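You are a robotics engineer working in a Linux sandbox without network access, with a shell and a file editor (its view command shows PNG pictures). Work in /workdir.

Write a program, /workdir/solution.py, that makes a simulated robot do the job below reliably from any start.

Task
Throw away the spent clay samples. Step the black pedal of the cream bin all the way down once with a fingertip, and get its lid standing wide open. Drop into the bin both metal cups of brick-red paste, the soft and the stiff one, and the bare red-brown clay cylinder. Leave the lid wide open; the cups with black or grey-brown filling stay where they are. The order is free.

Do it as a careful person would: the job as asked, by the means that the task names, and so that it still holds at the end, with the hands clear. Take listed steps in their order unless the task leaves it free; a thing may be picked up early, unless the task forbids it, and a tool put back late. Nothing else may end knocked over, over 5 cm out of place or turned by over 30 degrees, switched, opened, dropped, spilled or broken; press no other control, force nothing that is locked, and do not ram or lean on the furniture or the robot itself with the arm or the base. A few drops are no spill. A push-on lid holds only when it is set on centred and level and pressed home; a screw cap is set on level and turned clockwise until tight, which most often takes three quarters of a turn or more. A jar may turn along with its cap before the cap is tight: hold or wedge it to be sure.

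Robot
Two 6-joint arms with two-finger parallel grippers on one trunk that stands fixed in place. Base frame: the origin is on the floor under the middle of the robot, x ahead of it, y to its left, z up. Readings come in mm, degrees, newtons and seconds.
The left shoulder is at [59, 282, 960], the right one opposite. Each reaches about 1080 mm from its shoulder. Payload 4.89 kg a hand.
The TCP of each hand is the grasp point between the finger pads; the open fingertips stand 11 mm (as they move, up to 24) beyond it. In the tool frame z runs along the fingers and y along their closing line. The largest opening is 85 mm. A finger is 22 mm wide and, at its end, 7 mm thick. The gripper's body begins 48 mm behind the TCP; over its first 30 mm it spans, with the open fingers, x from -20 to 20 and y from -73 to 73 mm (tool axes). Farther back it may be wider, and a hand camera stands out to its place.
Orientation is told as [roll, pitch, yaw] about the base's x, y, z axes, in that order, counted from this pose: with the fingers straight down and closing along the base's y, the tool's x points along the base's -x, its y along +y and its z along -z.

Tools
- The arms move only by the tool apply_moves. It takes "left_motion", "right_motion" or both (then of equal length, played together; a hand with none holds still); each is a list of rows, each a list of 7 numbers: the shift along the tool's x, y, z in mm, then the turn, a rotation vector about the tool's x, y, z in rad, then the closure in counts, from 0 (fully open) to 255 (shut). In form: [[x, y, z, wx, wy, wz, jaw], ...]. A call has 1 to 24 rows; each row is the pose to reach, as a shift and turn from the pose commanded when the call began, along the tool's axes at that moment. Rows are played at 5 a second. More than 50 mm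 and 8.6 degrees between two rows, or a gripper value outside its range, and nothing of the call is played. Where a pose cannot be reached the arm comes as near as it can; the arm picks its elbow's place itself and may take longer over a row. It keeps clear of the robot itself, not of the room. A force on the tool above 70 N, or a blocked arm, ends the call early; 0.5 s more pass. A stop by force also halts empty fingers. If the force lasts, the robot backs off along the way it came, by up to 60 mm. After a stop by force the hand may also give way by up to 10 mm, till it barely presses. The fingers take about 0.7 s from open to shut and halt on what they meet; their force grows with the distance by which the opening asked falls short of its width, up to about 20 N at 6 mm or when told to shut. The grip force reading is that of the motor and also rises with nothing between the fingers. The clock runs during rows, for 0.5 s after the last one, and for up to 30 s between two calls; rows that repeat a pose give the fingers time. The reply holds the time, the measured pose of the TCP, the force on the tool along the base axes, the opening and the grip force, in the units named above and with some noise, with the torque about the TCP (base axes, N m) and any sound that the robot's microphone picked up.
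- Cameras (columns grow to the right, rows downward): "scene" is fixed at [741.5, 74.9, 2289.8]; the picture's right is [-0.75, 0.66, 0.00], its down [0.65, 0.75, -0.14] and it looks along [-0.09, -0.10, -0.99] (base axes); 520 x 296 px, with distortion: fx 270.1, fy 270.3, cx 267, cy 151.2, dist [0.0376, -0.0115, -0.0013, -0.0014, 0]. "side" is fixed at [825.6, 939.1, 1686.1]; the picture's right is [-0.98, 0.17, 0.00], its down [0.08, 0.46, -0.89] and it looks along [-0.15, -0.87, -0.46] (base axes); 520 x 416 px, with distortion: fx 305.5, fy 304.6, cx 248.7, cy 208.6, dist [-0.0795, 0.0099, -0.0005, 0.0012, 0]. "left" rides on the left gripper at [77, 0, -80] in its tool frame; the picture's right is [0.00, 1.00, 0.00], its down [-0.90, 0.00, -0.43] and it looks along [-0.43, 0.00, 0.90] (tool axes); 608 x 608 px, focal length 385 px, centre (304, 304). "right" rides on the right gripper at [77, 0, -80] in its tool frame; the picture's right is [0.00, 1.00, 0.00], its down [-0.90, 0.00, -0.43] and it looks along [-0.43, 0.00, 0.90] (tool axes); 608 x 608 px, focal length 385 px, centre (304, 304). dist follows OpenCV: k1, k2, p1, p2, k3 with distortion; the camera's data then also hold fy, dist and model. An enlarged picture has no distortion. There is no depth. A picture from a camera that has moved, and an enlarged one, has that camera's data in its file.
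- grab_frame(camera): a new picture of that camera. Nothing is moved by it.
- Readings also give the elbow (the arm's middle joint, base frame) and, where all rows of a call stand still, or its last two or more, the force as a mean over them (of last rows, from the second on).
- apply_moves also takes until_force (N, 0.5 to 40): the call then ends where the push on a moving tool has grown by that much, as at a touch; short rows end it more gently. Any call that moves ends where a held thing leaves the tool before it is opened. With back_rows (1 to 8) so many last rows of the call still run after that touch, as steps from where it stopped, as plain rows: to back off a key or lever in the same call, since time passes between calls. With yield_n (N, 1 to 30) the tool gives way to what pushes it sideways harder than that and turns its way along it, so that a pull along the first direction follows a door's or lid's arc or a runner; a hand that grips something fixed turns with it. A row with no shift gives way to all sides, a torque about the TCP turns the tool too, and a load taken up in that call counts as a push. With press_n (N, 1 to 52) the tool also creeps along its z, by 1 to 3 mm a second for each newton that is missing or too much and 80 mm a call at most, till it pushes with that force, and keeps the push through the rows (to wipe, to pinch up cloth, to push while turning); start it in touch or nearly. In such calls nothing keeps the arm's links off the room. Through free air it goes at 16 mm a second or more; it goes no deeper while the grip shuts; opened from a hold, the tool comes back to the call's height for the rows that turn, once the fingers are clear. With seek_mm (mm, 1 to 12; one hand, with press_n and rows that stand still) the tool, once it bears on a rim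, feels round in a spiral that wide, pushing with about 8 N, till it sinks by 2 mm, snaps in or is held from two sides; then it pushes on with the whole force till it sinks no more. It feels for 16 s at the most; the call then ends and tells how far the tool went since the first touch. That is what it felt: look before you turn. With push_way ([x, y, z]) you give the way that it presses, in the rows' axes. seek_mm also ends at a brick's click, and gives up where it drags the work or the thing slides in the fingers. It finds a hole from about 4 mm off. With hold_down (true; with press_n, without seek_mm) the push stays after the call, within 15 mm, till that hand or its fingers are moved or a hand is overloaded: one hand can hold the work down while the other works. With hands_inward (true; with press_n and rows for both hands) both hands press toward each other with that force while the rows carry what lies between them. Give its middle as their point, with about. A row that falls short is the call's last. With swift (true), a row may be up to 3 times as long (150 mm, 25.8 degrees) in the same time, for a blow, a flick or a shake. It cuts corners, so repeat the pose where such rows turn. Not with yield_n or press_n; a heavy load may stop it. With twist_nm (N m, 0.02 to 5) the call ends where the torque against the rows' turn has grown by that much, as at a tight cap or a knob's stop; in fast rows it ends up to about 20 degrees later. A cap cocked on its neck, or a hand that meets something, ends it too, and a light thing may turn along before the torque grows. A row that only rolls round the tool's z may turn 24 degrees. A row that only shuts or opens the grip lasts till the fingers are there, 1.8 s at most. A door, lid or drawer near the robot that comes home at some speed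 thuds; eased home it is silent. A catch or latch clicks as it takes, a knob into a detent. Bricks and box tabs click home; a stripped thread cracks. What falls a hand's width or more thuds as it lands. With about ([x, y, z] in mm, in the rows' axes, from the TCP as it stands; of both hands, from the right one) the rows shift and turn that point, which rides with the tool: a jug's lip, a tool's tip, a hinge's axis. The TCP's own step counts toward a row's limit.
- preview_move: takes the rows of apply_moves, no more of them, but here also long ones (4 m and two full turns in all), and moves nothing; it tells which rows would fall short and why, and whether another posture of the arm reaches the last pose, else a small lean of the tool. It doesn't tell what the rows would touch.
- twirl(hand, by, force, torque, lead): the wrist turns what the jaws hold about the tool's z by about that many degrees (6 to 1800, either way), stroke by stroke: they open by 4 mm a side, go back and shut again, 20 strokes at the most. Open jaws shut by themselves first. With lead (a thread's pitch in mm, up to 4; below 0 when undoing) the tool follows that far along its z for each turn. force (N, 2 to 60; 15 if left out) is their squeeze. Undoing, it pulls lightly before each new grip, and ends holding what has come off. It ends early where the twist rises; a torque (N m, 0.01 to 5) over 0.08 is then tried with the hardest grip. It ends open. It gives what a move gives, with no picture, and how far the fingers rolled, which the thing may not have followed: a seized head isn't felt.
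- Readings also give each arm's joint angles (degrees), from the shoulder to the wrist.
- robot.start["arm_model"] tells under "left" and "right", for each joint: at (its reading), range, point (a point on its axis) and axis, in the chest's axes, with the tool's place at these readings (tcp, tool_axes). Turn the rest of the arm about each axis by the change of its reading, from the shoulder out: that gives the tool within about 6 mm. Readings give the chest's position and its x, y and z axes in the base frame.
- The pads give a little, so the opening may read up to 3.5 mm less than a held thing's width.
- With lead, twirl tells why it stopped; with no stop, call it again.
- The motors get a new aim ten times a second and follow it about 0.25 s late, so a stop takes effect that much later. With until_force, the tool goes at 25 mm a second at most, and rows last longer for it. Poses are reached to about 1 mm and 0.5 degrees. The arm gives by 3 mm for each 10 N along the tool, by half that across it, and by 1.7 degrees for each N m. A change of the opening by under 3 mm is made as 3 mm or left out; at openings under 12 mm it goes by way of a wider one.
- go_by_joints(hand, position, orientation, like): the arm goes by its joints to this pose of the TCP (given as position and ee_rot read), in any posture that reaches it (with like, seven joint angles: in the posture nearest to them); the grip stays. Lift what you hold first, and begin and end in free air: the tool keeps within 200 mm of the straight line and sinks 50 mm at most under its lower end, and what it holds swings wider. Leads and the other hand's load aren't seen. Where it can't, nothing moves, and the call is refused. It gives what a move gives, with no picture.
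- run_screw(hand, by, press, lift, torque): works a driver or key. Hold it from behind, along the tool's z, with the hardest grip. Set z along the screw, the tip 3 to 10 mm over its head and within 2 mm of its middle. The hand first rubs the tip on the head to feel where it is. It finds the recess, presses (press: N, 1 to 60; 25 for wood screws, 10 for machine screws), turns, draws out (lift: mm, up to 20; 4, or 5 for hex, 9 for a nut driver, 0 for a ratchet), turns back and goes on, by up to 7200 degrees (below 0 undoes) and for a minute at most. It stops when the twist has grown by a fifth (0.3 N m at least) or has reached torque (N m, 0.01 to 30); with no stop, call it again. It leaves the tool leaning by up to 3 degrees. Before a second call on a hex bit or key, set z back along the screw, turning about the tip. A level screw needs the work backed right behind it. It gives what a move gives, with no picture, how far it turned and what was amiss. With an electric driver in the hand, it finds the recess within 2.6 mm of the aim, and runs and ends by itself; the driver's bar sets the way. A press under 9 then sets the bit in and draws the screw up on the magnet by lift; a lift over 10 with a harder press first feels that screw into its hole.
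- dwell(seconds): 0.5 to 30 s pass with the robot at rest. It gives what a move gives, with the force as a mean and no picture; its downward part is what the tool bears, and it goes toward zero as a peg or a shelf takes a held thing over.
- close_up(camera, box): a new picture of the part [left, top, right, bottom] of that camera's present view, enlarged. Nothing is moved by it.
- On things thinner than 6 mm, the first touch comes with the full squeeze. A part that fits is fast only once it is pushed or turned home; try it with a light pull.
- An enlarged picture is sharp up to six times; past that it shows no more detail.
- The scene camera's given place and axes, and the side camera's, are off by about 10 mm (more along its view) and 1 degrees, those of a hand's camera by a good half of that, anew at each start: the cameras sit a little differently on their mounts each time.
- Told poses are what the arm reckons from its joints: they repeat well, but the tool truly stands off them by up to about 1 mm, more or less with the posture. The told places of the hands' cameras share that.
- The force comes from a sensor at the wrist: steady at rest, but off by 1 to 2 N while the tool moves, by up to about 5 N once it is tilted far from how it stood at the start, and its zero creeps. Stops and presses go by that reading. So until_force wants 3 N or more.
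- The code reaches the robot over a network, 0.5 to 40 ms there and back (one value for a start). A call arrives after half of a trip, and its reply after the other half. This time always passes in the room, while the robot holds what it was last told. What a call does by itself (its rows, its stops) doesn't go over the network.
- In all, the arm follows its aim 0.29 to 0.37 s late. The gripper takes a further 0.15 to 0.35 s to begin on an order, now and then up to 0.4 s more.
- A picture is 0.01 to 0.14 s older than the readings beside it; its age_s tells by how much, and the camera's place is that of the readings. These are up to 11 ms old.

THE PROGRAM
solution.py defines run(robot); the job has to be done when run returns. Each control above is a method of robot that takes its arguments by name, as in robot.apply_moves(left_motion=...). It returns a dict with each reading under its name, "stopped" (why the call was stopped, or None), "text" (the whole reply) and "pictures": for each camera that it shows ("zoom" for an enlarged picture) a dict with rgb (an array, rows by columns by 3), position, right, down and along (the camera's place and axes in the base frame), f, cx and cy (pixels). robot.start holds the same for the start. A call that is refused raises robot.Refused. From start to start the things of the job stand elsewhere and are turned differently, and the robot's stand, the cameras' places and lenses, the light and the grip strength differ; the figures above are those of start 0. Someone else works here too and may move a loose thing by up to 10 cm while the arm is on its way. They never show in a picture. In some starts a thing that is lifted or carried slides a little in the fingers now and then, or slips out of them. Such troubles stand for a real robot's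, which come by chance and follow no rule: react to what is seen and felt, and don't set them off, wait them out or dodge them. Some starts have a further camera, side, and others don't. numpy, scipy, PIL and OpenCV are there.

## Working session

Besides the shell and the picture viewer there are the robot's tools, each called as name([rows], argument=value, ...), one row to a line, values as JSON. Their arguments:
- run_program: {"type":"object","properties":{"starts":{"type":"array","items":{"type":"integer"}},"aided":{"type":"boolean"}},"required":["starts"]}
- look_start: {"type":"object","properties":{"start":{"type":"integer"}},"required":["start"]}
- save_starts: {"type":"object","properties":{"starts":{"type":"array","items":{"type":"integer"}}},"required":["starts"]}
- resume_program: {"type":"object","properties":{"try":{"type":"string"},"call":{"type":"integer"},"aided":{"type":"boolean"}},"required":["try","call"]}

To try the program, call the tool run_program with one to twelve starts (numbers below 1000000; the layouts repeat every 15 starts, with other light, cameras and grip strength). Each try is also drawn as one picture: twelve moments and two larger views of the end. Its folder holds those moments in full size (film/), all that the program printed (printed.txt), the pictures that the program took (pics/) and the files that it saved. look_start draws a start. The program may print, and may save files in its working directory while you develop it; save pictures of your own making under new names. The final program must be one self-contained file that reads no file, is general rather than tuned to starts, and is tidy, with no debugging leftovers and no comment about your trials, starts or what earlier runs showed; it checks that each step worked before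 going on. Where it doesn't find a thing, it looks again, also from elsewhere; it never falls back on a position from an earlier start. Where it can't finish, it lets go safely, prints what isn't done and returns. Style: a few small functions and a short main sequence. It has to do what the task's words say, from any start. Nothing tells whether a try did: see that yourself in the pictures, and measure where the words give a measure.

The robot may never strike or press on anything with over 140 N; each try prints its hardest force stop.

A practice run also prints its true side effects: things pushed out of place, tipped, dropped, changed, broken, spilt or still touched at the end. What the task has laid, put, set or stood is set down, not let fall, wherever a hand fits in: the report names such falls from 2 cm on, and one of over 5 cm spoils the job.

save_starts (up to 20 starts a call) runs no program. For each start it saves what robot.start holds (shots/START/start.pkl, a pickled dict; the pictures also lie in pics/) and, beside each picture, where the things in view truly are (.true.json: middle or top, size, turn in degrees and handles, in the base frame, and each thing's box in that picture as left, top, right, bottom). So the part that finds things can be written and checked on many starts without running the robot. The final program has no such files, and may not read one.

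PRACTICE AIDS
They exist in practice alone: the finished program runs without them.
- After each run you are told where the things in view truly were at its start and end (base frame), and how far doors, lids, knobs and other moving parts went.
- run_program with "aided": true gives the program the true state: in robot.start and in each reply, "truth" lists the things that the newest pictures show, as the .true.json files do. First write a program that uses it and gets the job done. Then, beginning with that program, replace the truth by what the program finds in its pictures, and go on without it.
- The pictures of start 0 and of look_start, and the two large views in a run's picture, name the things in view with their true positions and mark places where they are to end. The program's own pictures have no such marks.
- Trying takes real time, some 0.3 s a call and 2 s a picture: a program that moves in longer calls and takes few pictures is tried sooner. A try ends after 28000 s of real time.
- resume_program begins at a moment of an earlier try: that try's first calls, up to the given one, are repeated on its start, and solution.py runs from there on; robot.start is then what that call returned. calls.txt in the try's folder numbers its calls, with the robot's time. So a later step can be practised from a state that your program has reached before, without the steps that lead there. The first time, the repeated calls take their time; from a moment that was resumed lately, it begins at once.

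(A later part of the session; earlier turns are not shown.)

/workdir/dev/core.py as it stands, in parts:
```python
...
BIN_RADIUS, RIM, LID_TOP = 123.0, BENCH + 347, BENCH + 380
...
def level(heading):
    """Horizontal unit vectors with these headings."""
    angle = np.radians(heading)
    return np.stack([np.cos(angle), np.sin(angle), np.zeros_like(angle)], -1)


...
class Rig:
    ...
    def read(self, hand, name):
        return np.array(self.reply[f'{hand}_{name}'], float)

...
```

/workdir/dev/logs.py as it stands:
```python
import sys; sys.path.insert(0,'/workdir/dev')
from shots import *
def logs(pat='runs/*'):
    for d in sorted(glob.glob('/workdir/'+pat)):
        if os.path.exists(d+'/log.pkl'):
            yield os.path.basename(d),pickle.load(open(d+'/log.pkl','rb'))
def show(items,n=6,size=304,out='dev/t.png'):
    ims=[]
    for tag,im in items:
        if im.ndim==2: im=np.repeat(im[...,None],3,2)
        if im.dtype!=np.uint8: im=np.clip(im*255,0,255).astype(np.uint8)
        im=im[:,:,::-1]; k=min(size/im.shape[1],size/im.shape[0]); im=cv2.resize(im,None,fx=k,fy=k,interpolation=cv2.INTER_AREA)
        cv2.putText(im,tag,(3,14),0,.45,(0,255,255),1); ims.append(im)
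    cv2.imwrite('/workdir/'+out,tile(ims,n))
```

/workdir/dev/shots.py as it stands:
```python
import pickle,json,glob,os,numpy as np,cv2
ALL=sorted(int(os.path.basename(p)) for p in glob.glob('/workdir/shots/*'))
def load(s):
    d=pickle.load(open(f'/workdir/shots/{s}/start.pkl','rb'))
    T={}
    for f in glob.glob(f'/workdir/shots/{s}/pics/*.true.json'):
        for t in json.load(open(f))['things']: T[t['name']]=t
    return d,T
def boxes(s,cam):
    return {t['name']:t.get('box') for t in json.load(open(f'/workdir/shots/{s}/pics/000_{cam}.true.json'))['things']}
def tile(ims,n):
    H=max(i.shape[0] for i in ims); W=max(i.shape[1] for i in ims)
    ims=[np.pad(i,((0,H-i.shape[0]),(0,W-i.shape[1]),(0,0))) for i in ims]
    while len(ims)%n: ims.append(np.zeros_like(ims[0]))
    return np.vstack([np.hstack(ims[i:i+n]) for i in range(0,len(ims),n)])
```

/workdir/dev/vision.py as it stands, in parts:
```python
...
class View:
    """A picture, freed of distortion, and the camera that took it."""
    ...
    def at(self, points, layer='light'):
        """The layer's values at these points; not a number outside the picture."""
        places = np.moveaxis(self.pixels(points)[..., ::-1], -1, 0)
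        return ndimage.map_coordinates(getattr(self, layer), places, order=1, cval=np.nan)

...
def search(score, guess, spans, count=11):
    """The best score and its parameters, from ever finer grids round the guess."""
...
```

run_program(starts=[200,201,202,203,204,205,206,207,208,209,211,214])

```text
start 200: the program ran to its end; ended at 219 s after 100 calls; force stops 0; side effects: none; picture: runs/014_start200/film.png
truly, at the start (base frame, mm): pedal middle [630.0, -250.0, 909.0], turned to -0.0 degrees (shut 0.0, open 6.0); pedal bin lid middle [779.0, -250.0, 1233.0], turned to -0.0 degrees (shut 0.0, open 94.0); stiff paste cup middle [826.0, 131.0, 895.0], turned 11.0 degrees; pedal bin middle [780.0, -250.0, 1042.0], turned -90.0 degrees; stiff clay core middle [703.0, 328.0, 908.0], turned 115.0 degrees; soft paste cup middle [986.0, 126.0, 899.0], turned -1.0 degrees
truly, at the end (base frame, mm): pedal middle [629.0, -250.0, 909.0], turned to -0.0 degrees (shut 0.0, open 6.0); pedal bin lid middle [927.0, -250.0, 1344.0], turned to 94.0 degrees (shut 0.0, open 94.0); stiff paste cup middle [806.0, -260.0, 919.0], turned -1.0 degrees; pedal bin middle [779.0, -250.0, 1042.0], turned -90.0 degrees; stiff clay core middle [725.0, -199.0, 913.0], turned 55.0 degrees; soft paste cup middle [709.0, -254.0, 935.0], turned 146.0 degrees
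truly, parts that move: pedal turns from 0 (shut) to 6 (open) degrees: -0 at the start, -0 to 6.5 on the way, -0 at the end; pedal bin lid turns from 0 (shut) to 94 (open) degrees: -0 at the start, -0 to 94 on the way, 94 at the end; sealant penetrometer start button slides from 0 (shut) to 4 (open) mm: -0 at the start, -0 to -0 on the way, -0 at the end; bath cabinet left drawer slides from 0 (shut) to 360 (open) mm: 0 at the start, 0 to 0 on the way, 0 at the end; sealant penetrometer head slides from 0 (shut) to 88 (open) mm: 0 at the start, 0 to 0 on the way, 0 at the end; sealant penetrometer cone slides from 0 (shut) to 35 (open) mm: 0 at the start, 0 to 0 on the way, 0 at the end; sealant penetrometer clamp knob turns from 0 (shut) to 90 (open) degrees: 0 at the start, 0 to 0 on the way, 0 at the end; soil penetrometer start button slides from 0 (shut) to 4 (open) mm: -0 at the start, -0 to -0 on the way, -0 at the end
The lid stands wide open and the three samples are in the bin.

start 201: the program ran to its end; ended at 220 s after 98 calls; force stops 0; side effects: none; picture: runs/014_start201/film.png
truly, at the start (base frame, mm): pedal middle [580.0, -200.0, 909.0], turned to -0.0 degrees (shut 0.0, open 6.0); pedal bin lid middle [729.0, -200.0, 1233.0], turned to -0.0 degrees (shut 0.0, open 94.0); stiff paste cup middle [792.0, -15.0, 895.0], turned -76.0 degrees; pedal bin middle [730.0, -200.0, 1042.0], turned -90.0 degrees; stiff clay core middle [653.0, 308.0, 908.0], turned 31.0 degrees; soft paste cup middle [921.0, 182.0, 899.0], turned 37.0 degrees
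truly, at the end (base frame, mm): pedal middle [581.0, -201.0, 909.0], turned to -0.0 degrees (shut 0.0, open 6.0); pedal bin lid middle [879.0, -201.0, 1344.0], turned to 94.0 degrees (shut 0.0, open 94.0); stiff paste cup middle [800.0, -251.0, 926.0], turned -125.0 degrees; pedal bin middle [731.0, -201.0, 1042.0], turned -90.0 degrees; stiff clay core middle [711.0, -117.0, 913.0], turned -83.0 degrees; soft paste cup middle [669.0, -254.0, 919.0], turned -150.0 degrees
truly, parts that move: pedal turns from 0 (shut) to 6 (open) degrees: -0 at the start, -0 to 6.5 on the way, -0 at the end; pedal bin lid turns from 0 (shut) to 94 (open) degrees: -0 at the start, -0 to 94 on the way, 94 at the end; bath cabinet left drawer slides from 0 (shut) to 360 (open) mm: 0 at the start, 0 to 0 on the way, 0 at the end; sealant penetrometer head slides from 0 (shut) to 88 (open) mm: 0 at the start, 0 to 0 on the way, 0 at the end; sealant penetrometer cone slides from 0 (shut) to 35 (open) mm: 0 at the start, 0 to 0 on the way, 0 at the end; sealant penetrometer clamp knob turns from 0 (shut) to 90 (open) degrees: 0 at the start, 0 to 0 on the way, 0 at the end; soil penetrometer zero button slides from 0 (shut) to 4 (open) mm: -0 at the start, -0 to -0 on the way, -0 at the end; soil penetrometer start button slides from 0 (shut) to 4 (open) mm: -0 at the start, -0 to -0 on the way, -0 at the end
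The lid stands wide open and the three samples are in the bin.

start 202: the program ran to its end; ended at 245 s after 117 calls; force stops 0; side effects: none; picture: runs/014_start202/film.png
truly, at the start (base frame, mm): pedal middle [580.0, -150.0, 909.0], turned to -0.0 degrees (shut 0.0, open 6.0); pedal bin lid middle [729.0, -150.0, 1233.0], turned to -0.0 degrees (shut 0.0, open 94.0); stiff paste cup middle [738.0, 224.0, 895.0], turned -58.0 degrees; pedal bin middle [730.0, -150.0, 1042.0], turned -90.0 degrees; stiff clay core middle [790.0, 416.0, 908.0], turned 125.0 degrees; soft paste cup middle [896.0, 167.0, 899.0], turned 28.0 degrees
truly, at the end (base frame, mm): pedal middle [581.0, -150.0, 909.0], turned to -0.0 degrees (shut 0.0, open 6.0); pedal bin lid middle [878.0, -150.0, 1344.0], turned to 94.0 degrees (shut 0.0, open 94.0); stiff paste cup middle [813.0, -160.0, 919.0], turned -96.0 degrees; pedal bin middle [731.0, -150.0, 1042.0], turned -90.0 degrees; stiff clay core middle [677.0, -222.0, 913.0], turned -126.0 degrees; soft paste cup middle [748.0, -152.0, 919.0], turned 41.0 degrees
truly, parts that move: pedal turns from 0 (shut) to 6 (open) degrees: -0 at the start, -0 to 6.5 on the way, -0 at the end; pedal bin lid turns from 0 (shut) to 94 (open) degrees: -0 at the start, -0 to 94 on the way, 94 at the end; bath cabinet left drawer slides from 0 (shut) to 360 (open) mm: 0 at the start, 0 to 0 on the way, 0 at the end; sealant penetrometer head slides from 0 (shut) to 88 (open) mm: 0 at the start, 0 to 0 on the way, 0 at the end; sealant penetrometer cone slides from 0 (shut) to 35 (open) mm: 0 at the start, 0 to 0 on the way, 0 at the end; sealant penetrometer clamp knob turns from 0 (shut) to 90 (open) degrees: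 0 at the start, 0 to 0 on the way, 0 at the end; soil penetrometer power switch turns from -7 (shut) to 7 (open) degrees: 7 at the start, 7 to 7 on the way, 7 at the end; soil penetrometer zero button slides from 0 (shut) to 4 (open) mm: -0 at the start, -0 to -0 on the way, -0 at the end
Trying again: stopped in row 7 (left hand): the held thing left the tool; the commanded pose is now the measured one
The lid stands wide open and the three samples are in the bin.

start 203: the program ran to its end; ended at 216 s after 96 calls; force stops 0; side effects: none; picture: runs/014_start203/film.png
truly, at the start (base frame, mm): pedal middle [630.0, -200.0, 909.0], turned to -0.0 degrees (shut 0.0, open 6.0); pedal bin lid middle [779.0, -200.0, 1233.0], turned to -0.0 degrees (shut 0.0, open 94.0); stiff paste cup middle [745.0, 147.0, 895.0], turned -75.0 degrees; pedal bin middle [780.0, -200.0, 1042.0], turned -90.0 degrees; stiff clay core middle [882.0, 375.0, 908.0], turned 47.0 degrees; soft paste cup middle [977.0, 186.0, 899.0], turned 68.0 degrees
truly, at the end (base frame, mm): pedal middle [630.0, -200.0, 909.0], turned to -0.0 degrees (shut 0.0, open 6.0); pedal bin lid middle [928.0, -200.0, 1344.0], turned to 94.0 degrees (shut 0.0, open 94.0); stiff paste cup middle [852.0, -229.0, 919.0], turned -116.0 degrees; pedal bin middle [780.0, -200.0, 1042.0], turned -90.0 degrees; stiff clay core middle [761.0, -175.0, 913.0], turned 155.0 degrees; soft paste cup middle [761.0, -246.0, 926.0], turned 161.0 degrees
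truly, parts that move: pedal turns from 0 (shut) to 6 (open) degrees: -0 at the start, -0 to 6.5 on the way, -0 at the end; pedal bin lid turns from 0 (shut) to 94 (open) degrees: -0 at the start, -0 to 94 on the way, 94 at the end; bath cabinet left drawer slides from 0 (shut) to 360 (open) mm: 0 at the start, 0 to 0 on the way, 0 at the end; sealant penetrometer head slides from 0 (shut) to 88 (open) mm: 0 at the start, 0 to 0 on the way, 0 at the end; sealant penetrometer cone slides from 0 (shut) to 35 (open) mm: 0 at the start, 0 to 0 on the way, 0 at the end; sealant penetrometer clamp knob turns from 0 (shut) to 90 (open) degrees: 0 at the start, 0 to 0 on the way, 0 at the end; soil penetrometer power switch turns from -7 (shut) to 7 (open) degrees: 7 at the start, 7 to 7 on the way, 7 at the end; soil penetrometer start button slides from 0 (shut) to 4 (open) mm: -0 at the start, -0 to -0 on the way, -0 at the end
The lid stands wide open and the three samples are in the bin.

start 204: the program ran to its end; ended at 919 s after 395 calls; force stops 0; side effects: none; picture: runs/014_start204/film.png
truly, at the start (base frame, mm): pedal middle [744.0, -304.0, 909.0], turned to -0.0 degrees (shut 0.0, open 6.0); pedal bin lid middle [740.0, -155.0, 1233.0], turned to -0.0 degrees (shut 0.0, open 94.0); stiff paste cup middle [654.0, 35.0, 895.0], turned 124.0 degrees; pedal bin middle [740.0, -154.0, 1042.0], turned 2.0 degrees; stiff clay core middle [623.0, 127.0, 908.0], turned 141.0 degrees; soft paste cup middle [926.0, 86.0, 899.0], turned 176.0 degrees
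truly, at the end (base frame, mm): pedal middle [744.0, -304.0, 909.0], turned to -0.0 degrees (shut 0.0, open 6.0); pedal bin lid middle [736.0, -6.0, 1344.0], turned to 94.0 degrees (shut 0.0, open 94.0); stiff paste cup middle [642.0, 23.0, 895.0], turned 132.0 degrees; pedal bin middle [740.0, -154.0, 1042.0], turned 1.0 degrees; stiff clay core middle [756.0, -189.0, 913.0], turned -124.0 degrees; soft paste cup middle [926.0, 86.0, 899.0], turned 176.0 degrees; cone cabinet right drawer middle [712.0, 102.0, 613.0], slid to 0.0 (shut 0.0, open 360.0); sealant penetrometer start button middle [901.0, -180.0, 979.0], slid to -0.0 (shut 0.0, open 4.0); cup tray middle [980.0, 90.0, 877.0], turned -180.0 degrees; soil penetrometer power switch middle [899.0, 253.0, 973.0], turned to 7.0 degrees (shut -7.0, open 7.0); soil penetrometer zero button middle [901.0, 282.0, 979.0], slid to -0.0 (shut 0.0, open 4.0); joint sealant tin middle [1025.0, 95.0, 899.0], turned -118.0 degrees; soil penetrometer start button middle [901.0, 310.0, 979.0], slid to -0.0 (shut 0.0, open 4.0); bath cabinet left drawer middle [708.0, -262.0, 613.0], slid to 0.0 (shut 0.0, open 360.0); cone cabinet left drawer middle [712.0, 338.0, 613.0], slid to 0.0 (shut 0.0, open 360.0); sealant penetrometer middle [1030.0, -155.0, 1177.0], turned -90.0 degrees
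truly, parts that move: pedal turns from 0 (shut) to 6 (open) degrees: -0 at the start, -0 to 6.5 on the way, -0 at the end; pedal bin lid turns from 0 (shut) to 94 (open) degrees: -0 at the start, -0 to 94 on the way, 94 at the end; sealant penetrometer power switch turns from -7 (shut) to 7 (open) degrees: 7 at the start, 7 to 7 on the way, 7 at the end; sealant penetrometer zero button slides from 0 (shut) to 4 (open) mm: -0 at the start, -0 to -0 on the way, -0 at the end; sealant penetrometer cone slides from 0 (shut) to 35 (open) mm: 0 at the start, 0 to 0 on the way, 0 at the end; sealant penetrometer start button slides from 0 (shut) to 4 (open) mm: -0 at the start, -0 to -0 on the way, -0 at the end; bath cabinet left drawer slides from 0 (shut) to 360 (open) mm: 0 at the start, 0 to 0 on the way, 0 at the end; bath cabinet right drawer slides from 0 (shut) to 360 (open) mm: 0 at the start, 0 to 0 on the way, 0 at the end
Trying again: the bin does not stand open
Trying again: stopped in row 6 (right hand): the held thing left the tool; the commanded pose is now the measured one
Trying again: the bin does not stand open
Trying again: the bin does not stand open
Trying again: the bin does not stand open
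Trying again: the bin does not stand open
Trying again: stopped in row 6 (right hand): the held thing left the tool; the commanded pose is now the measured one
Trying again: the bin does not stand open
Trying again: stopped in row 6 (right hand): the held thing left the tool; the commanded pose is now the measured one
Trying again: the bin does not stand open
Trying again: the bin does not stand open
Trying again: the bin does not stand open
Trying again: the bin does not stand open
Trying again: the bin does not stand open
Not done: the lid is open, and 2 samples are not in the bin.

start 205: the program ran to its end; ended at 212 s after 97 calls; force stops 0; side effects: none; picture: runs/014_start205/film.png
truly, at the start (base frame, mm): pedal middle [590.0, -210.0, 909.0], turned to -0.0 degrees (shut 0.0, open 6.0); pedal bin lid middle [738.0, -223.0, 1233.0], turned to -0.0 degrees (shut 0.0, open 94.0); stiff paste cup middle [680.0, 218.0, 895.0], turned 110.0 degrees; pedal bin middle [739.0, -223.0, 1042.0], turned -95.0 degrees; stiff clay core middle [673.0, 462.0, 908.0], turned 133.0 degrees; soft paste cup middle [950.0, 145.0, 899.0], turned -116.0 degrees
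truly, at the end (base frame, mm): pedal middle [590.0, -211.0, 909.0], turned to -0.0 degrees (shut 0.0, open 6.0); pedal bin lid middle [887.0, -236.0, 1344.0], turned to 94.0 degrees (shut 0.0, open 94.0); stiff paste cup middle [820.0, -250.0, 926.0], turned 64.0 degrees; pedal bin middle [739.0, -224.0, 1042.0], turned -95.0 degrees; stiff clay core middle [716.0, -199.0, 913.0], turned 49.0 degrees; soft paste cup middle [723.0, -297.0, 925.0], turned 44.0 degrees
truly, parts that move: pedal turns from 0 (shut) to 6 (open) degrees: -0 at the start, -0 to 6.5 on the way, -0 at the end; pedal bin lid turns from 0 (shut) to 94 (open) degrees: -0 at the start, -0 to 94 on the way, 94 at the end; bath cabinet left drawer slides from 0 (shut) to 360 (open) mm: 0 at the start, 0 to 0 on the way, 0 at the end; sealant penetrometer head slides from 0 (shut) to 88 (open) mm: 0 at the start, 0 to 0 on the way, 0 at the end; sealant penetrometer cone slides from 0 (shut) to 35 (open) mm: 0 at the start, 0 to 0 on the way, 0 at the end; sealant penetrometer clamp knob turns from 0 (shut) to 90 (open) degrees: 0 at the start, 0 to 0 on the way, 0 at the end; soil penetrometer power switch turns from -7 (shut) to 7 (open) degrees: 7 at the start, 7 to 7 on the way, 7 at the end; soil penetrometer zero button slides from 0 (shut) to 4 (open) mm: -0 at the start, -0 to -0 on the way, -0 at the end
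The lid stands wide open and the three samples are in the bin.

start 206: the program ran to its end; ended at 223 s after 99 calls; force stops 0; side effects: none; picture: runs/014_start206/film.png
truly, at the start (base frame, mm): pedal middle [580.0, -250.0, 909.0], turned to -0.0 degrees (shut 0.0, open 6.0); pedal bin lid middle [729.0, -250.0, 1233.0], turned to -0.0 degrees (shut 0.0, open 94.0); stiff paste cup middle [799.0, 137.0, 895.0], turned 160.0 degrees; pedal bin middle [730.0, -250.0, 1042.0], turned -90.0 degrees; stiff clay core middle [688.0, 96.0, 908.0], turned -7.0 degrees; soft paste cup middle [912.0, 136.0, 899.0], turned -110.0 degrees
truly, at the end (base frame, mm): pedal middle [580.0, -250.0, 909.0], turned to -0.0 degrees (shut 0.0, open 6.0); pedal bin lid middle [878.0, -250.0, 1344.0], turned to 94.0 degrees (shut 0.0, open 94.0); stiff paste cup middle [801.0, -294.0, 926.0], turned 51.0 degrees; pedal bin middle [730.0, -250.0, 1042.0], turned -90.0 degrees; stiff clay core middle [674.0, -203.0, 913.0], turned 47.0 degrees; soft paste cup middle [755.0, -228.0, 926.0], turned 158.0 degrees
truly, parts that move: pedal turns from 0 (shut) to 6 (open) degrees: -0 at the start, -0 to 6.5 on the way, -0 at the end; pedal bin lid turns from 0 (shut) to 94 (open) degrees: -0 at the start, -0 to 94 on the way, 94 at the end; sealant penetrometer start button slides from 0 (shut) to 4 (open) mm: -0 at the start, -0 to -0 on the way, -0 at the end; bath cabinet left drawer slides from 0 (shut) to 360 (open) mm: 0 at the start, 0 to 0 on the way, 0 at the end; sealant penetrometer head slides from 0 (shut) to 88 (open) mm: 0 at the start, 0 to 0 on the way, 0 at the end; sealant penetrometer cone slides from 0 (shut) to 35 (open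) mm: 0 at the start, 0 to 0 on the way, 0 at the end; sealant penetrometer clamp knob turns from 0 (shut) to 90 (open) degrees: 0 at the start, 0 to 0 on the way, 0 at the end; soil penetrometer power switch turns from -7 (shut) to 7 (open) degrees: 7 at the start, 7 to 7 on the way, 7 at the end
The lid stands wide open and the three samples are in the bin.

start 207: the program ran to its end; ended at 210 s after 96 calls; force stops 0; side effects: none; picture: runs/014_start207/film.png
truly, at the start (base frame, mm): pedal middle [545.0, -59.0, 909.0], turned to -0.0 degrees (shut 0.0, open 6.0); pedal bin lid middle [692.0, -37.0, 1233.0], turned to -0.0 degrees (shut 0.0, open 94.0); stiff paste cup middle [688.0, 209.0, 895.0], turned -151.0 degrees; pedal bin middle [693.0, -37.0, 1042.0], turned -81.0 degrees; stiff clay core middle [715.0, 427.0, 908.0], turned -43.0 degrees; soft paste cup middle [933.0, 231.0, 899.0], turned 7.0 degrees
truly, at the end (base frame, mm): pedal middle [544.0, -59.0, 909.0], turned to -0.0 degrees (shut 0.0, open 6.0); pedal bin lid middle [839.0, -15.0, 1344.0], turned to 94.0 degrees (shut 0.0, open 94.0); stiff paste cup middle [754.0, -92.0, 919.0], turned -150.0 degrees; pedal bin middle [693.0, -37.0, 1042.0], turned -81.0 degrees; stiff clay core middle [751.0, 10.0, 913.0], turned -47.0 degrees; soft paste cup middle [628.0, -56.0, 919.0], turned -52.0 degrees
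truly, parts that move: pedal turns from 0 (shut) to 6 (open) degrees: -0 at the start, -0 to 6.5 on the way, -0 at the end; pedal bin lid turns from 0 (shut) to 94 (open) degrees: -0 at the start, -0 to 94 on the way, 94 at the end; bath cabinet left drawer slides from 0 (shut) to 360 (open) mm: 0 at the start, 0 to 0 on the way, 0 at the end; cone cabinet right drawer slides from 0 (shut) to 360 (open) mm: 0 at the start, 0 to 0 on the way, 0 at the end; sealant penetrometer head slides from 0 (shut) to 88 (open) mm: 0 at the start, 0 to 0 on the way, 0 at the end; sealant penetrometer cone slides from 0 (shut) to 35 (open) mm: 0 at the start, 0 to 0 on the way, 0 at the end; sealant penetrometer clamp knob turns from 0 (shut) to 90 (open) degrees: 0 at the start, 0 to 0 on the way, 0 at the end; soil penetrometer power switch turns from -7 (shut) to 7 (open) degrees: 7 at the start, 7 to 7 on the way, 7 at the end
The lid stands wide open and the three samples are in the bin.

start 208: the program ran to its end; ended at 215 s after 96 calls; force stops 0; side effects: none; picture: runs/014_start208/film.png
truly, at the start (base frame, mm): pedal middle [630.0, -150.0, 909.0], turned to -0.0 degrees (shut 0.0, open 6.0); pedal bin lid middle [779.0, -150.0, 1233.0], turned to -0.0 degrees (shut 0.0, open 94.0); stiff paste cup middle [679.0, 226.0, 895.0], turned 35.0 degrees; pedal bin middle [780.0, -150.0, 1042.0], turned -90.0 degrees; stiff clay core middle [744.0, 372.0, 908.0], turned -152.0 degrees; soft paste cup middle [944.0, 169.0, 899.0], turned 3.0 degrees
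truly, at the end (base frame, mm): pedal middle [631.0, -150.0, 909.0], turned to -0.0 degrees (shut 0.0, open 6.0); pedal bin lid middle [929.0, -150.0, 1344.0], turned to 94.0 degrees (shut 0.0, open 94.0); stiff paste cup middle [810.0, -230.0, 926.0], turned 21.0 degrees; pedal bin middle [781.0, -150.0, 1042.0], turned -90.0 degrees; stiff clay core middle [759.0, -131.0, 913.0], turned -114.0 degrees; soft paste cup middle [837.0, -127.0, 926.0], turned -111.0 degrees
truly, parts that move: pedal turns from 0 (shut) to 6 (open) degrees: -0 at the start, -0 to 6.5 on the way, -0 at the end; pedal bin lid turns from 0 (shut) to 94 (open) degrees: -0 at the start, -0 to 94 on the way, 94 at the end; bath cabinet left drawer slides from 0 (shut) to 360 (open) mm: 0 at the start, 0 to 0 on the way, 0 at the end; sealant penetrometer head slides from 0 (shut) to 88 (open) mm: 0 at the start, 0 to 0 on the way, 0 at the end; sealant penetrometer cone slides from 0 (shut) to 35 (open) mm: 0 at the start, 0 to 0 on the way, 0 at the end; sealant penetrometer clamp knob turns from 0 (shut) to 90 (open) degrees: 0 at the start, 0 to 0 on the way, 0 at the end; soil penetrometer power switch turns from -7 (shut) to 7 (open) degrees: 7 at the start, 7 to 7 on the way, 7 at the end; soil penetrometer zero button slides from 0 (shut) to 4 (open) mm: -0 at the start, -0 to -0 on the way, -0 at the end
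The lid stands wide open and the three samples are in the bin.

start 209: the program ran to its end; ended at 219 s after 96 calls; force stops 0; side effects: none; picture: runs/014_start209/film.png
truly, at the start (base frame, mm): pedal middle [630.0, -150.0, 909.0], turned to -0.0 degrees (shut 0.0, open 6.0); pedal bin lid middle [779.0, -150.0, 1233.0], turned to -0.0 degrees (shut 0.0, open 94.0); stiff paste cup middle [833.0, 335.0, 895.0], turned 65.0 degrees; pedal bin middle [780.0, -150.0, 1042.0], turned -90.0 degrees; stiff clay core middle [810.0, 438.0, 908.0], turned 50.0 degrees; soft paste cup middle [955.0, 242.0, 899.0], turned 143.0 degrees
truly, at the end (base frame, mm): pedal middle [631.0, -151.0, 909.0], turned to -0.0 degrees (shut 0.0, open 6.0); pedal bin lid middle [929.0, -150.0, 1344.0], turned to 94.0 degrees (shut 0.0, open 94.0); stiff paste cup middle [859.0, -182.0, 919.0], turned 85.0 degrees; pedal bin middle [781.0, -150.0, 1042.0], turned -90.0 degrees; stiff clay core middle [729.0, -102.0, 913.0], turned -109.0 degrees; soft paste cup middle [792.0, -146.0, 919.0], turned 48.0 degrees
truly, parts that move: pedal turns from 0 (shut) to 6 (open) degrees: -0 at the start, -0 to 6.5 on the way, -0 at the end; pedal bin lid turns from 0 (shut) to 94 (open) degrees: -0 at the start, -0 to 94 on the way, 94 at the end; bath cabinet left drawer slides from 0 (shut) to 360 (open) mm: 0 at the start, 0 to 0 on the way, 0 at the end; bath cabinet right drawer slides from 0 (shut) to 360 (open) mm: 0 at the start, 0 to 0 on the way, 0 at the end; sealant penetrometer head slides from 0 (shut) to 88 (open) mm: 0 at the start, 0 to 0 on the way, 0 at the end; sealant penetrometer cone slides from 0 (shut) to 35 (open) mm: 0 at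 the start, 0 to 0 on the way, 0 at the end; sealant penetrometer clamp knob turns from 0 (shut) to 90 (open) degrees: 0 at the start, 0 to 0 on the way, 0 at the end; soil penetrometer start button slides from 0 (shut) to 4 (open) mm: -0 at the start, -0 to -0 on the way, -0 at the end
The lid stands wide open and the three samples are in the bin.

start 211: the program ran to its end; ended at 219 s after 98 calls; force stops 0; side effects: none; picture: runs/014_start211/film.png
truly, at the start (base frame, mm): pedal middle [630.0, -200.0, 909.0], turned to -0.0 degrees (shut 0.0, open 6.0); pedal bin lid middle [779.0, -200.0, 1233.0], turned to -0.0 degrees (shut 0.0, open 94.0); stiff paste cup middle [819.0, -16.0, 895.0], turned 8.0 degrees; pedal bin middle [780.0, -200.0, 1042.0], turned -90.0 degrees; stiff clay core middle [824.0, 415.0, 908.0], turned 165.0 degrees; soft paste cup middle [945.0, 189.0, 899.0], turned -160.0 degrees
truly, at the end (base frame, mm): pedal middle [630.0, -200.0, 909.0], turned to -0.0 degrees (shut 0.0, open 6.0); pedal bin lid middle [928.0, -200.0, 1344.0], turned to 94.0 degrees (shut 0.0, open 94.0); stiff paste cup middle [804.0, -272.0, 926.0], turned 41.0 degrees; pedal bin middle [780.0, -200.0, 1042.0], turned -90.0 degrees; stiff clay core middle [719.0, -167.0, 913.0], turned 52.0 degrees; soft paste cup middle [849.0, -177.0, 919.0], turned 98.0 degrees
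truly, parts that move: pedal turns from 0 (shut) to 6 (open) degrees: -0 at the start, -0 to 6.5 on the way, -0 at the end; pedal bin lid turns from 0 (shut) to 94 (open) degrees: -0 at the start, -0 to 94 on the way, 94 at the end; bath cabinet left drawer slides from 0 (shut) to 360 (open) mm: 0 at the start, 0 to 0 on the way, 0 at the end; sealant penetrometer head slides from 0 (shut) to 88 (open) mm: 0 at the start, 0 to 0 on the way, 0 at the end; sealant penetrometer cone slides from 0 (shut) to 35 (open) mm: 0 at the start, 0 to 0 on the way, 0 at the end; sealant penetrometer clamp knob turns from 0 (shut) to 90 (open) degrees: 0 at the start, 0 to 0 on the way, 0 at the end; soil penetrometer start button slides from 0 (shut) to 4 (open) mm: -0 at the start, -0 to -0 on the way, -0 at the end; soil penetrometer power switch turns from -7 (shut) to 7 (open) degrees: 7 at the start, 7 to 7 on the way, 7 at the end
The lid stands wide open and the three samples are in the bin.

start 214: the program ran to its end; ended at 227 s after 101 calls; force stops 0; side effects: none; picture: runs/014_start214/film.png
truly, at the start (base frame, mm): pedal middle [535.0, -178.0, 909.0], turned to -0.0 degrees (shut 0.0, open 6.0); pedal bin lid middle [683.0, -158.0, 1233.0], turned to -0.0 degrees (shut 0.0, open 94.0); stiff paste cup middle [641.0, 159.0, 895.0], turned 146.0 degrees; pedal bin middle [684.0, -158.0, 1042.0], turned -82.0 degrees; stiff clay core middle [701.0, 464.0, 908.0], turned -68.0 degrees; soft paste cup middle [923.0, 99.0, 899.0], turned -148.0 degrees
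truly, at the end (base frame, mm): pedal middle [535.0, -177.0, 909.0], turned to -0.0 degrees (shut 0.0, open 6.0); pedal bin lid middle [830.0, -137.0, 1344.0], turned to 94.0 degrees (shut 0.0, open 94.0); stiff paste cup middle [713.0, -197.0, 919.0], turned 132.0 degrees; pedal bin middle [684.0, -157.0, 1042.0], turned -82.0 degrees; stiff clay core middle [667.0, -109.0, 913.0], turned 168.0 degrees; soft paste cup middle [730.0, -134.0, 926.0], turned -95.0 degrees
truly, parts that move: pedal turns from 0 (shut) to 6 (open) degrees: -0 at the start, -0 to 6.5 on the way, -0 at the end; pedal bin lid turns from 0 (shut) to 94 (open) degrees: -0 at the start, -0 to 94 on the way, 94 at the end; bath cabinet left drawer slides from 0 (shut) to 360 (open) mm: 0 at the start, 0 to 0 on the way, 0 at the end; sealant penetrometer head slides from 0 (shut) to 88 (open) mm: 0 at the start, 0 to 0 on the way, 0 at the end; sealant penetrometer cone slides from 0 (shut) to 35 (open) mm: 0 at the start, 0 to 0 on the way, 0 at the end; sealant penetrometer clamp knob turns from 0 (shut) to 90 (open) degrees: 0 at the start, 0 to 0 on the way, 0 at the end; soil penetrometer power switch turns from -7 (shut) to 7 (open) degrees: 7 at the start, 7 to 7 on the way, 7 at the end; sealant penetrometer start button slides from 0 (shut) to 4 (open) mm: -0 at the start, -0 to -0 on the way, -0 at the end
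The lid stands wide open and the three samples are in the bin.
```

```bash
cd /workdir; grep -E "mouth|^view" runs/014_start204/trace.txt | head -32 | tr '\n' ';' | sed 's/view (, //g; s/) ->  *\[0.[0-9]s\]//g' | cut -c1-900; echo; ls runs/014_start204/pics | grep png | head -30 | tr '\n' ' '; grep -h mouth runs/014_*/trace.txt | awk '{print $(NF-1)}' | sort -n | uniq -c | awk '{printf "%s:%s ",$2,$1}'
```

```text
scene;scene;right;right;right;left;left;right;right;right;right;right;mouth_contrast (, [ 739.73 -151.93]) -> 1.38  [0.0s];scene;left;left;right;mouth_contrast (, [ 739.73 -151.93]) -> 1.46  [0.0s];right;mouth_contrast (, [ 739.73 -151.93]) -> 1.35  [0.0s];scene;right;right;left;mouth_contrast (, [ 739.73 -151.93]) -> 0.26  [0.0s];right;mouth_contrast (, [ 739.73 -151.93]) -> 1.35  [0.0s];scene;right;right;right;mouth_contrast (, [ 739.73 -151.93]) -> 1.36  [0.0s];

000_left.png 000_right.png 000_scene.png 000_side.png 001_scene.png 005_scene.png 006_right.png 012_right.png 013_right.png 021_left.png 022_left.png 028_right.png 029_right.png 037_right.png 040_right.png 068_right.png 069_scene.png 071_left.png 075_left.png 085_right.png 092_right.png 093_scene.png 096_right.png 100_right.png 109_left.png 122_right.png 123_scene.png 126_right.png 130_right.png 144_right.png 0.24:1 0.25:3 0.26:7 1.19:1 1.20:2 1.21:1 1.29:6 1.30:3 1.31:4 1.32:2 1.33:6 1.34:3 1.35:9 1.36:9 1.37:6 1.38:9 1.39:2 1.45:1 1.46:2 1.48:1 1.50:1 1.51:3 1.52:3 1.53:1 1.54:2 1.55:1 1.56:2 1.58:2 1.60:2 1.61:4 1.62:1 1.63:1 1.64:2 1.65:1 1.67:1 
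```

View /workdir/runs/014_start204/pics/109_left.png

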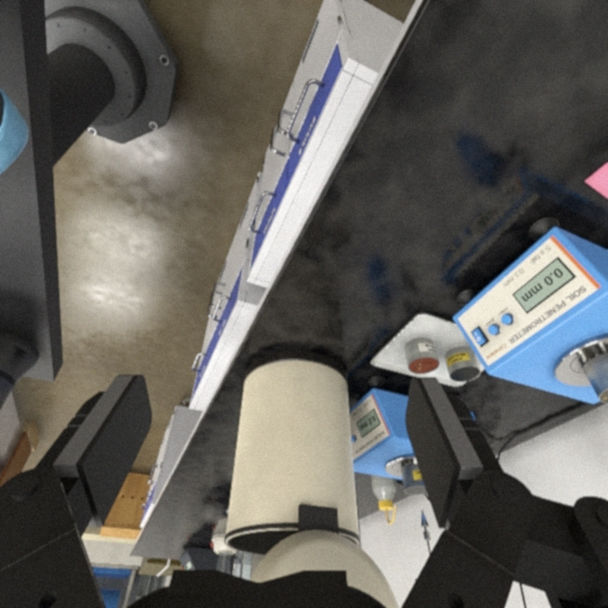

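```bash
cd /workdir && cat > dev/dbg2.py <<'E'
import sys,warnings,time; sys.path.insert(0,'dev'); warnings.simplefilter('ignore')
from logs import *
exec(open('dev/core.py').read()+open('dev/vision.py').read())
np.set_printoptions(precision=2,suppress=True,linewidth=200)
def f(v,c,q): return np.nanpercentile(v.at(np.append(c,RIM)+55*level(np.arange(0.,360,30))),q)
for pat,key in(('runs/011*','watch'),('runs/0[01][09]_start*','over')):
    R=[]
    for name,L in logs(pat):
        for tag,p,T,r in L:
            if tag.startswith(key) and 'pedal bin' in T: v=View(p); R.append([f(v,T['pedal bin']['centre'][:2],q) for q in(30,50)])
    print(key,np.sort(np.array(R),0).T)
E
python dev/dbg2.py; cat runs/014_start204/pics/109_left.json; grep -c "^see_samples" runs/014_*/trace.txt | tr '\n' ' '; grep -E "^(take|put_back)" runs/014_start20[24]/trace.txt | cut -c15-100
```

```text
watch [[4.63 5.41 5.43 5.43 5.46 5.48 5.49 5.51 5.51 5.51 5.56 5.57 5.57 5.58 5.58 5.58 5.58 5.58 5.58 5.58 5.59  nan  nan  nan]
 [4.88 5.43 5.45 5.47 5.48 5.5  5.51 5.52 5.53 5.56 5.56 5.58 5.58 5.58 5.58 5.58 5.59 5.59 5.59 5.59 5.59  nan  nan  nan]]
over [[3.61 3.61 3.63 3.68 3.68 3.69 3.69 3.71 3.72 3.72 3.75 3.77 3.77 3.87 3.88 3.89 3.93 5.4 ]
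 [3.66 3.69 3.74 3.74 3.76 3.76 3.77 3.77 3.78 3.82 3.88 3.89 3.9  3.98 4.02 4.04 4.08 5.55]]
{"position": [430.6, 592.9, 1358.3], "right": [0.9225, 0.386, -0.0009], "down": [0.2625, -0.6259, 0.7343], "along": [0.2829, -0.6777, -0.6788], "f": 384.6, "cx": 304.0, "cy": 304.0, "age_s": 0.017}runs/014_start200/trace.txt:9 runs/014_start201/trace.txt:9 runs/014_start202/trace.txt:15 runs/014_start203/trace.txt:9 runs/014_start204/trace.txt:45 runs/014_start205/trace.txt:9 runs/014_start206/trace.txt:9 runs/014_start207/trace.txt:9 runs/014_start208/trace.txt:9 runs/014_start209/trace.txt:9 runs/014_start211/trace.txt:9 runs/014_start214/trace.txt:9 202/trace.txt:take (, left, cup:0.84@[659.7 197.8 895. ], P[659.7 197.8 910. ] h-8 t20
202/trace.txt:take (, left, core:0.91@[791.3 415.5 908. ], P[791.3 415.5 924. ] h10 t2
202/trace.txt:put_back (, left, P[791.3 415.5 924. ] h10 t20) -> None  [0.0s]
202/trace.txt:take (, left, core80:0.61@[791.7 483.7 889. ], P[791.7 483.7 898. ] h80 
202/trace.txt:take (, left, cup:0.85@[897.  166.3 895. ], P[897.  166.3 910. ] h-8 t20
204/trace.txt:take (, left, core:0.59@[624.  127.1 908. ], P[624.  127.1 924. ] h-95 t
204/trace.txt:take (, right, cup:0.85@[648.9  35.1 895. ], P[648.9  35.1 910. ] h-2 t3
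204/trace.txt:put_back (, right, P[648.9  35.1 910. ] h-2 t30) -> None  [1.0s]
204/trace.txt:take (, right, cup:0.84@[647.8  35.7 895. ], P[647.8  35.7 910. ] h-2 t3
204/trace.txt:put_back (, right, P[647.8  35.7 910. ] h-2 t30) -> None  [0.0s]
204/trace.txt:take (, right, cup:0.84@[644.8  36.3 895. ], P[644.8  36.3 910. ] h-2 t3
204/trace.txt:put_back (, right, P[644.8  36.3 910. ] h-2 t30) -> None  [1.0s]
204/trace.txt:take (, right, cup:0.83@[643.6  36.8 895. ], P[643.6  36.8 910. ] h-1 t3
204/trace.txt:put_back (, right, P[643.6  36.8 910. ] h-1 t30) -> None  [1.1s]
204/trace.txt:take (, right, cup:0.85@[643.   36.4 895. ], P[643.   36.4 910. ] h9 t30
204/trace.txt:put_back (, right, P[643.   36.4 910. ] h9 t30) -> None  [1.0s]
204/trace.txt:take (, right, cup:0.85@[641.7  36.3 895. ], P[641.7  36.3 910. ] h9 t30
204/trace.txt:put_back (, right, P[641.7  36.3 910. ] h9 t30) -> None  [1.1s]
204/trace.txt:take (, right, cup:0.85@[642.2  37.6 895. ], P[642.2  37.6 910. ] h9 t30
204/trace.txt:put_back (, right, P[642.2  37.6 910. ] h9 t30) -> None  [0.0s]
204/trace.txt:take (, right, cup:0.84@[646.   32.1 895. ], P[646.   32.1 910. ] h-2 t3
204/trace.txt:put_back (, right, P[646.   32.1 910. ] h-2 t30) -> None  [0.9s]
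204/trace.txt:take (, right, cup:0.83@[645.3  31.5 895. ], P[645.3  31.5 910. ] h-2 t3
204/trace.txt:put_back (, right, P[645.3  31.5 910. ] h-2 t30) -> None  [0.0s]
204/trace.txt:take (, right, cup:0.85@[639.7  23.1 895. ], P[639.7  23.1 910. ] h-2 t2
204/trace.txt:put_back (, right, P[639.7  23.1 910. ] h-2 t25) -> None  [0.8s]
204/trace.txt:take (, right, cup:0.86@[639.3  22.7 895. ], P[639.3  22.7 910. ] h-2 t2
204/trace.txt:put_back (, right, P[639.3  22.7 910. ] h-2 t25) -> None  [0.8s]
204/trace.txt:take (, right, cup:0.84@[638.3  22.8 895. ], P[638.3  22.8 910. ] h-2 t2
204/trace.txt:put_back (, right, P[638.3  22.8 910. ] h-2 t25) -> None  [0.9s]
204/trace.txt:take (, right, cup:0.85@[638.6  22.8 895. ], P[638.6  22.8 910. ] h-2 t2
204/trace.txt:put_back (, right, P[638.6  22.8 910. ] h-2 t25) -> None  [0.9s]
204/trace.txt:take (, right, cup:0.84@[637.2  23.1 895. ], P[637.2  23.1 910. ] h-2 t2
204/trace.txt:put_back (, right, P[637.2  23.1 910. ] h-2 t25) -> None  [0.9s]
```

```bash
cd /workdir && cat > dev/stats.py <<'E'
import re,sys,glob,numpy as np
for d in sorted(glob.glob(sys.argv[1])):
    L=open(d+'/trace.txt').read().split('\n')
    def vals(name): return [float(m.group(1)) for l in L if l.startswith(name) for m in [re.search(r'-> \(?(-?[\d.]+)',l)] if m]
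    ped=[re.search(r'\[[-\d.]+, [-\d.]+, ([-\d.]+)\] F\[[-\d.]+, [-\d.]+, ([-\d.]+)',l).groups() for l in L if re.match(r'nudge .*(-2\.5|-36\.)\]',l)]
    push=[('S' if 'stopped' in l else '-') for l in L if re.match(r'nudge .*\], (9|25)\)',l) and re.search(r' -?0\. *\], ',l)]
    took=[re.search(r'(\w+:[\d.]+)@.*(h\S+ t\d+)',l).groups() for l in L if l.startswith('take')]
    last=[]
    for i,l in enumerate(L):
        if l.startswith('take'):
            g=[x for x in L[:i] if x.startswith('plan_grasp')][-1]; last.append(round(float(re.search(r'-> \((-?[\d.]+)',g).group(1))))
    w=[x for x in vals('fit_wall')]
    print(d.split('start')[1],'fing',min(vals('fit_fingers'),default=0),'wall',min(w),'ped',[x for x in vals('fit_pedal') if x>.3],'open',[round(x) for x in vals('plan_opening')],'F',ped and (ped[0][1],ped[-1]),''.join(push),[f'{a} {b} {g}' for (a,b),g in zip(took,last)][:6],'drop',round(min([x for x in vals('plan_drop') if x>-15],default=0)))
E
python dev/stats.py 'runs/014_*'; grep -B1 -A12 "^choose_sample" runs/014_start204/trace.txt | grep -v ^view | head -16 | cut -c1-210
```

```text
200 fing 0.91 wall 0.5 ped [0.93, 0.89, 0.96, 0.99] open [21] F ('9.7', ('910.7', '14.7')) -S ['core:0.93 h4 t20 20', 'cup:0.91 h8 t20 19', 'cup:0.85 h-10 t25 20'] drop 16
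201 fing 0.9 wall 0.51 ped [0.92, 0.96, 0.93, 0.82] open [21] F ('11.5', ('910.1', '11.6')) -S ['core:0.90 h2 t20 20', 'cup:0.91 h-62 t20 19', 'cup:0.87 h-7 t20 20'] drop 19
202 fing 0.89 wall 0.49 ped [0.89, 0.96, 0.95, 0.81] open [21] F ('12.1', ('910.8', '14.5')) -S ['cup:0.84 h-8 t20 20', 'core:0.91 h10 t20 20', 'core80:0.61 h80 t20 18', 'cup:0.85 h-8 t20 20'] drop 20
203 fing 0.9 wall 0.51 ped [0.86, 0.94, 0.94, 0.78] open [21] F ('12.1', ('909.9', '10.7')) -S ['cup:0.89 h-11 t20 20', 'core:0.91 h6 t20 20', 'cup:0.85 h-6 t20 20'] drop 18
204 fing 0.87 wall 0.49 ped [0.87, 0.94, 0.94] open [4] F ('10.1', ('911.0', '11.3')) -S ['core:0.59 h-95 t20 17', 'cup:0.85 h-2 t30 18', 'cup:0.84 h-2 t30 18', 'cup:0.84 h-2 t30 18', 'cup:0.83 h-1 t30 18', 'cup:0.85 h9 t30 18'] drop 16
205 fing 0.9 wall 0.52 ped [0.85, 0.91, 0.94, 0.84] open [21] F ('10.6', ('911.1', '14.9')) -S ['cup:0.88 h-6 t20 20', 'core:0.90 h16 t20 20', 'cup:0.85 h-9 t20 20'] drop 19
206 fing 0.89 wall 0.5 ped [0.9, 0.94, 0.96, 0.82] open [21] F ('10.4', ('911.3', '11.4')) -S ['core:0.86 h-17 t20 20', 'cup:0.83 h-11 t20 20', 'cup:0.80 h-10 t20 20'] drop 18
207 fing 0.92 wall 0.51 ped [0.91, 0.92, 0.97, 0.88] open [21] F ('12.0', ('911.1', '16.6')) -S ['cup:0.87 h-7 t20 20', 'core:0.86 h12 t20 20', 'cup:0.82 h-3 t20 20'] drop 20
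208 fing 0.92 wall 0.55 ped [0.94, 0.97, 0.95, 0.8] open [21] F ('12.6', ('910.9', '15.4')) -S ['cup:0.87 h-5 t20 20', 'core:0.84 h8 t20 20', 'cup:0.84 h-7 t20 20'] drop 19
209 fing 0.94 wall 0.49 ped [0.9, 0.97, 0.97, 0.83] open [21] F ('9.9', ('910.8', '14.0')) -S ['core:0.90 h-8 t20 19', 'cup:0.92 h4 t20 20', 'cup:0.90 h-3 t20 20'] drop 19
211 fing 0.91 wall 0.53 ped [0.88, 0.94, 0.95, 0.79] open [21] F ('12.4', ('911.1', '13.6')) -S ['core:0.91 h10 t20 20', 'cup:0.88 h-61 t20 19', 'cup:0.88 h-6 t20 20'] drop 18
214 fing 0.92 wall 0.51 ped [0.87, 0.95, 0.97, 0.85] open [21] F ('9.6', ('911.8', '10.5')) -S ['cup:0.92 h-12 t20 20', 'core:0.80 h16 t20 20', 'cup:0.87 h-12 t20 20'] drop 20
plan_drop (, right) -> (20.00, P[ 739.7 -151.9 1283. ] h11 t35)  [0.0s]
choose_sample (, ()) -> (left, core:0.59@[613.3 143.  908. ], (core:0.59@[613.3 143.  908. ], cup:0.54@[645.6  51.3 895. ]))  [0.6s]
plan_grasp (, left, core:0.59@[613.3 143.  908. ]) -> (20.00, P[613.3 143.  924. ] h-14 t20)  [0.0s]
route (, left, P[ 603.3  145.5 1062.2] h-14 t20) -> (P[ 603.3  145.5 1062.2] h-14 t20)  [0.0s]
see_samples () -> (cup:0.86@[650.5  36.8 895. ], core:0.83@[622.8 127.4 908. ], cup:0.70@[923.8  82.1 895. ])  [0.6s]
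plan_grasp (, left, core:0.83@[622.8 127.4 908. ]) -> (17.33, P[622.8 127.4 924. ] h-95 t20)  [0.1s]
route (, left, P[ 623.8  137.6 1062.2] h-95 t20) -> (P[ 623.8  137.6 1062.2] h-95 t20)  [0.0s]
see_samples () -> (cup:0.63@[652.4  40.3 895. ], core:0.59@[624.  127.1 908. ])  [0.7s]
nudge (, left, [  0.22  -0.57 -39.3 ], 25) -> None t=134.3 [623.9, 126.1, 924.1] F[0.9, 0.5, 1.1] w85.0 [] [0.0s]
grip (, left, 255) -> 37.1 t=136.6 [624.0, 126.1, 924.0] F[1.0, 0.3, 1.0] w37.1 [] [0.0s]
take (, left, core:0.59@[624.  127.1 908. ], P[624.  127.1 924. ] h-95 t20) -> None  [0.0s]
plan_drop (, left) -> (15.53, P[ 695.3 -147.3 1283. ] h-33 t35)  [0.1s]
--
plan_drop (, right) -> (20.00, P[ 739.7 -151.9 1283. ] h11 t35)  [0.0s]
choose_sample (, ()) -> (right, cup:0.54@[645.4  51.3 895. ], (cup:0.54@[645.4  51.3 895. ]))  [0.4s]
plan_grasp (, right, cup:0.54@[645.4  51.3 895. ]) -> (19.00, P[645.4  51.3 910. ] h30 t30)  [0.0s]
```

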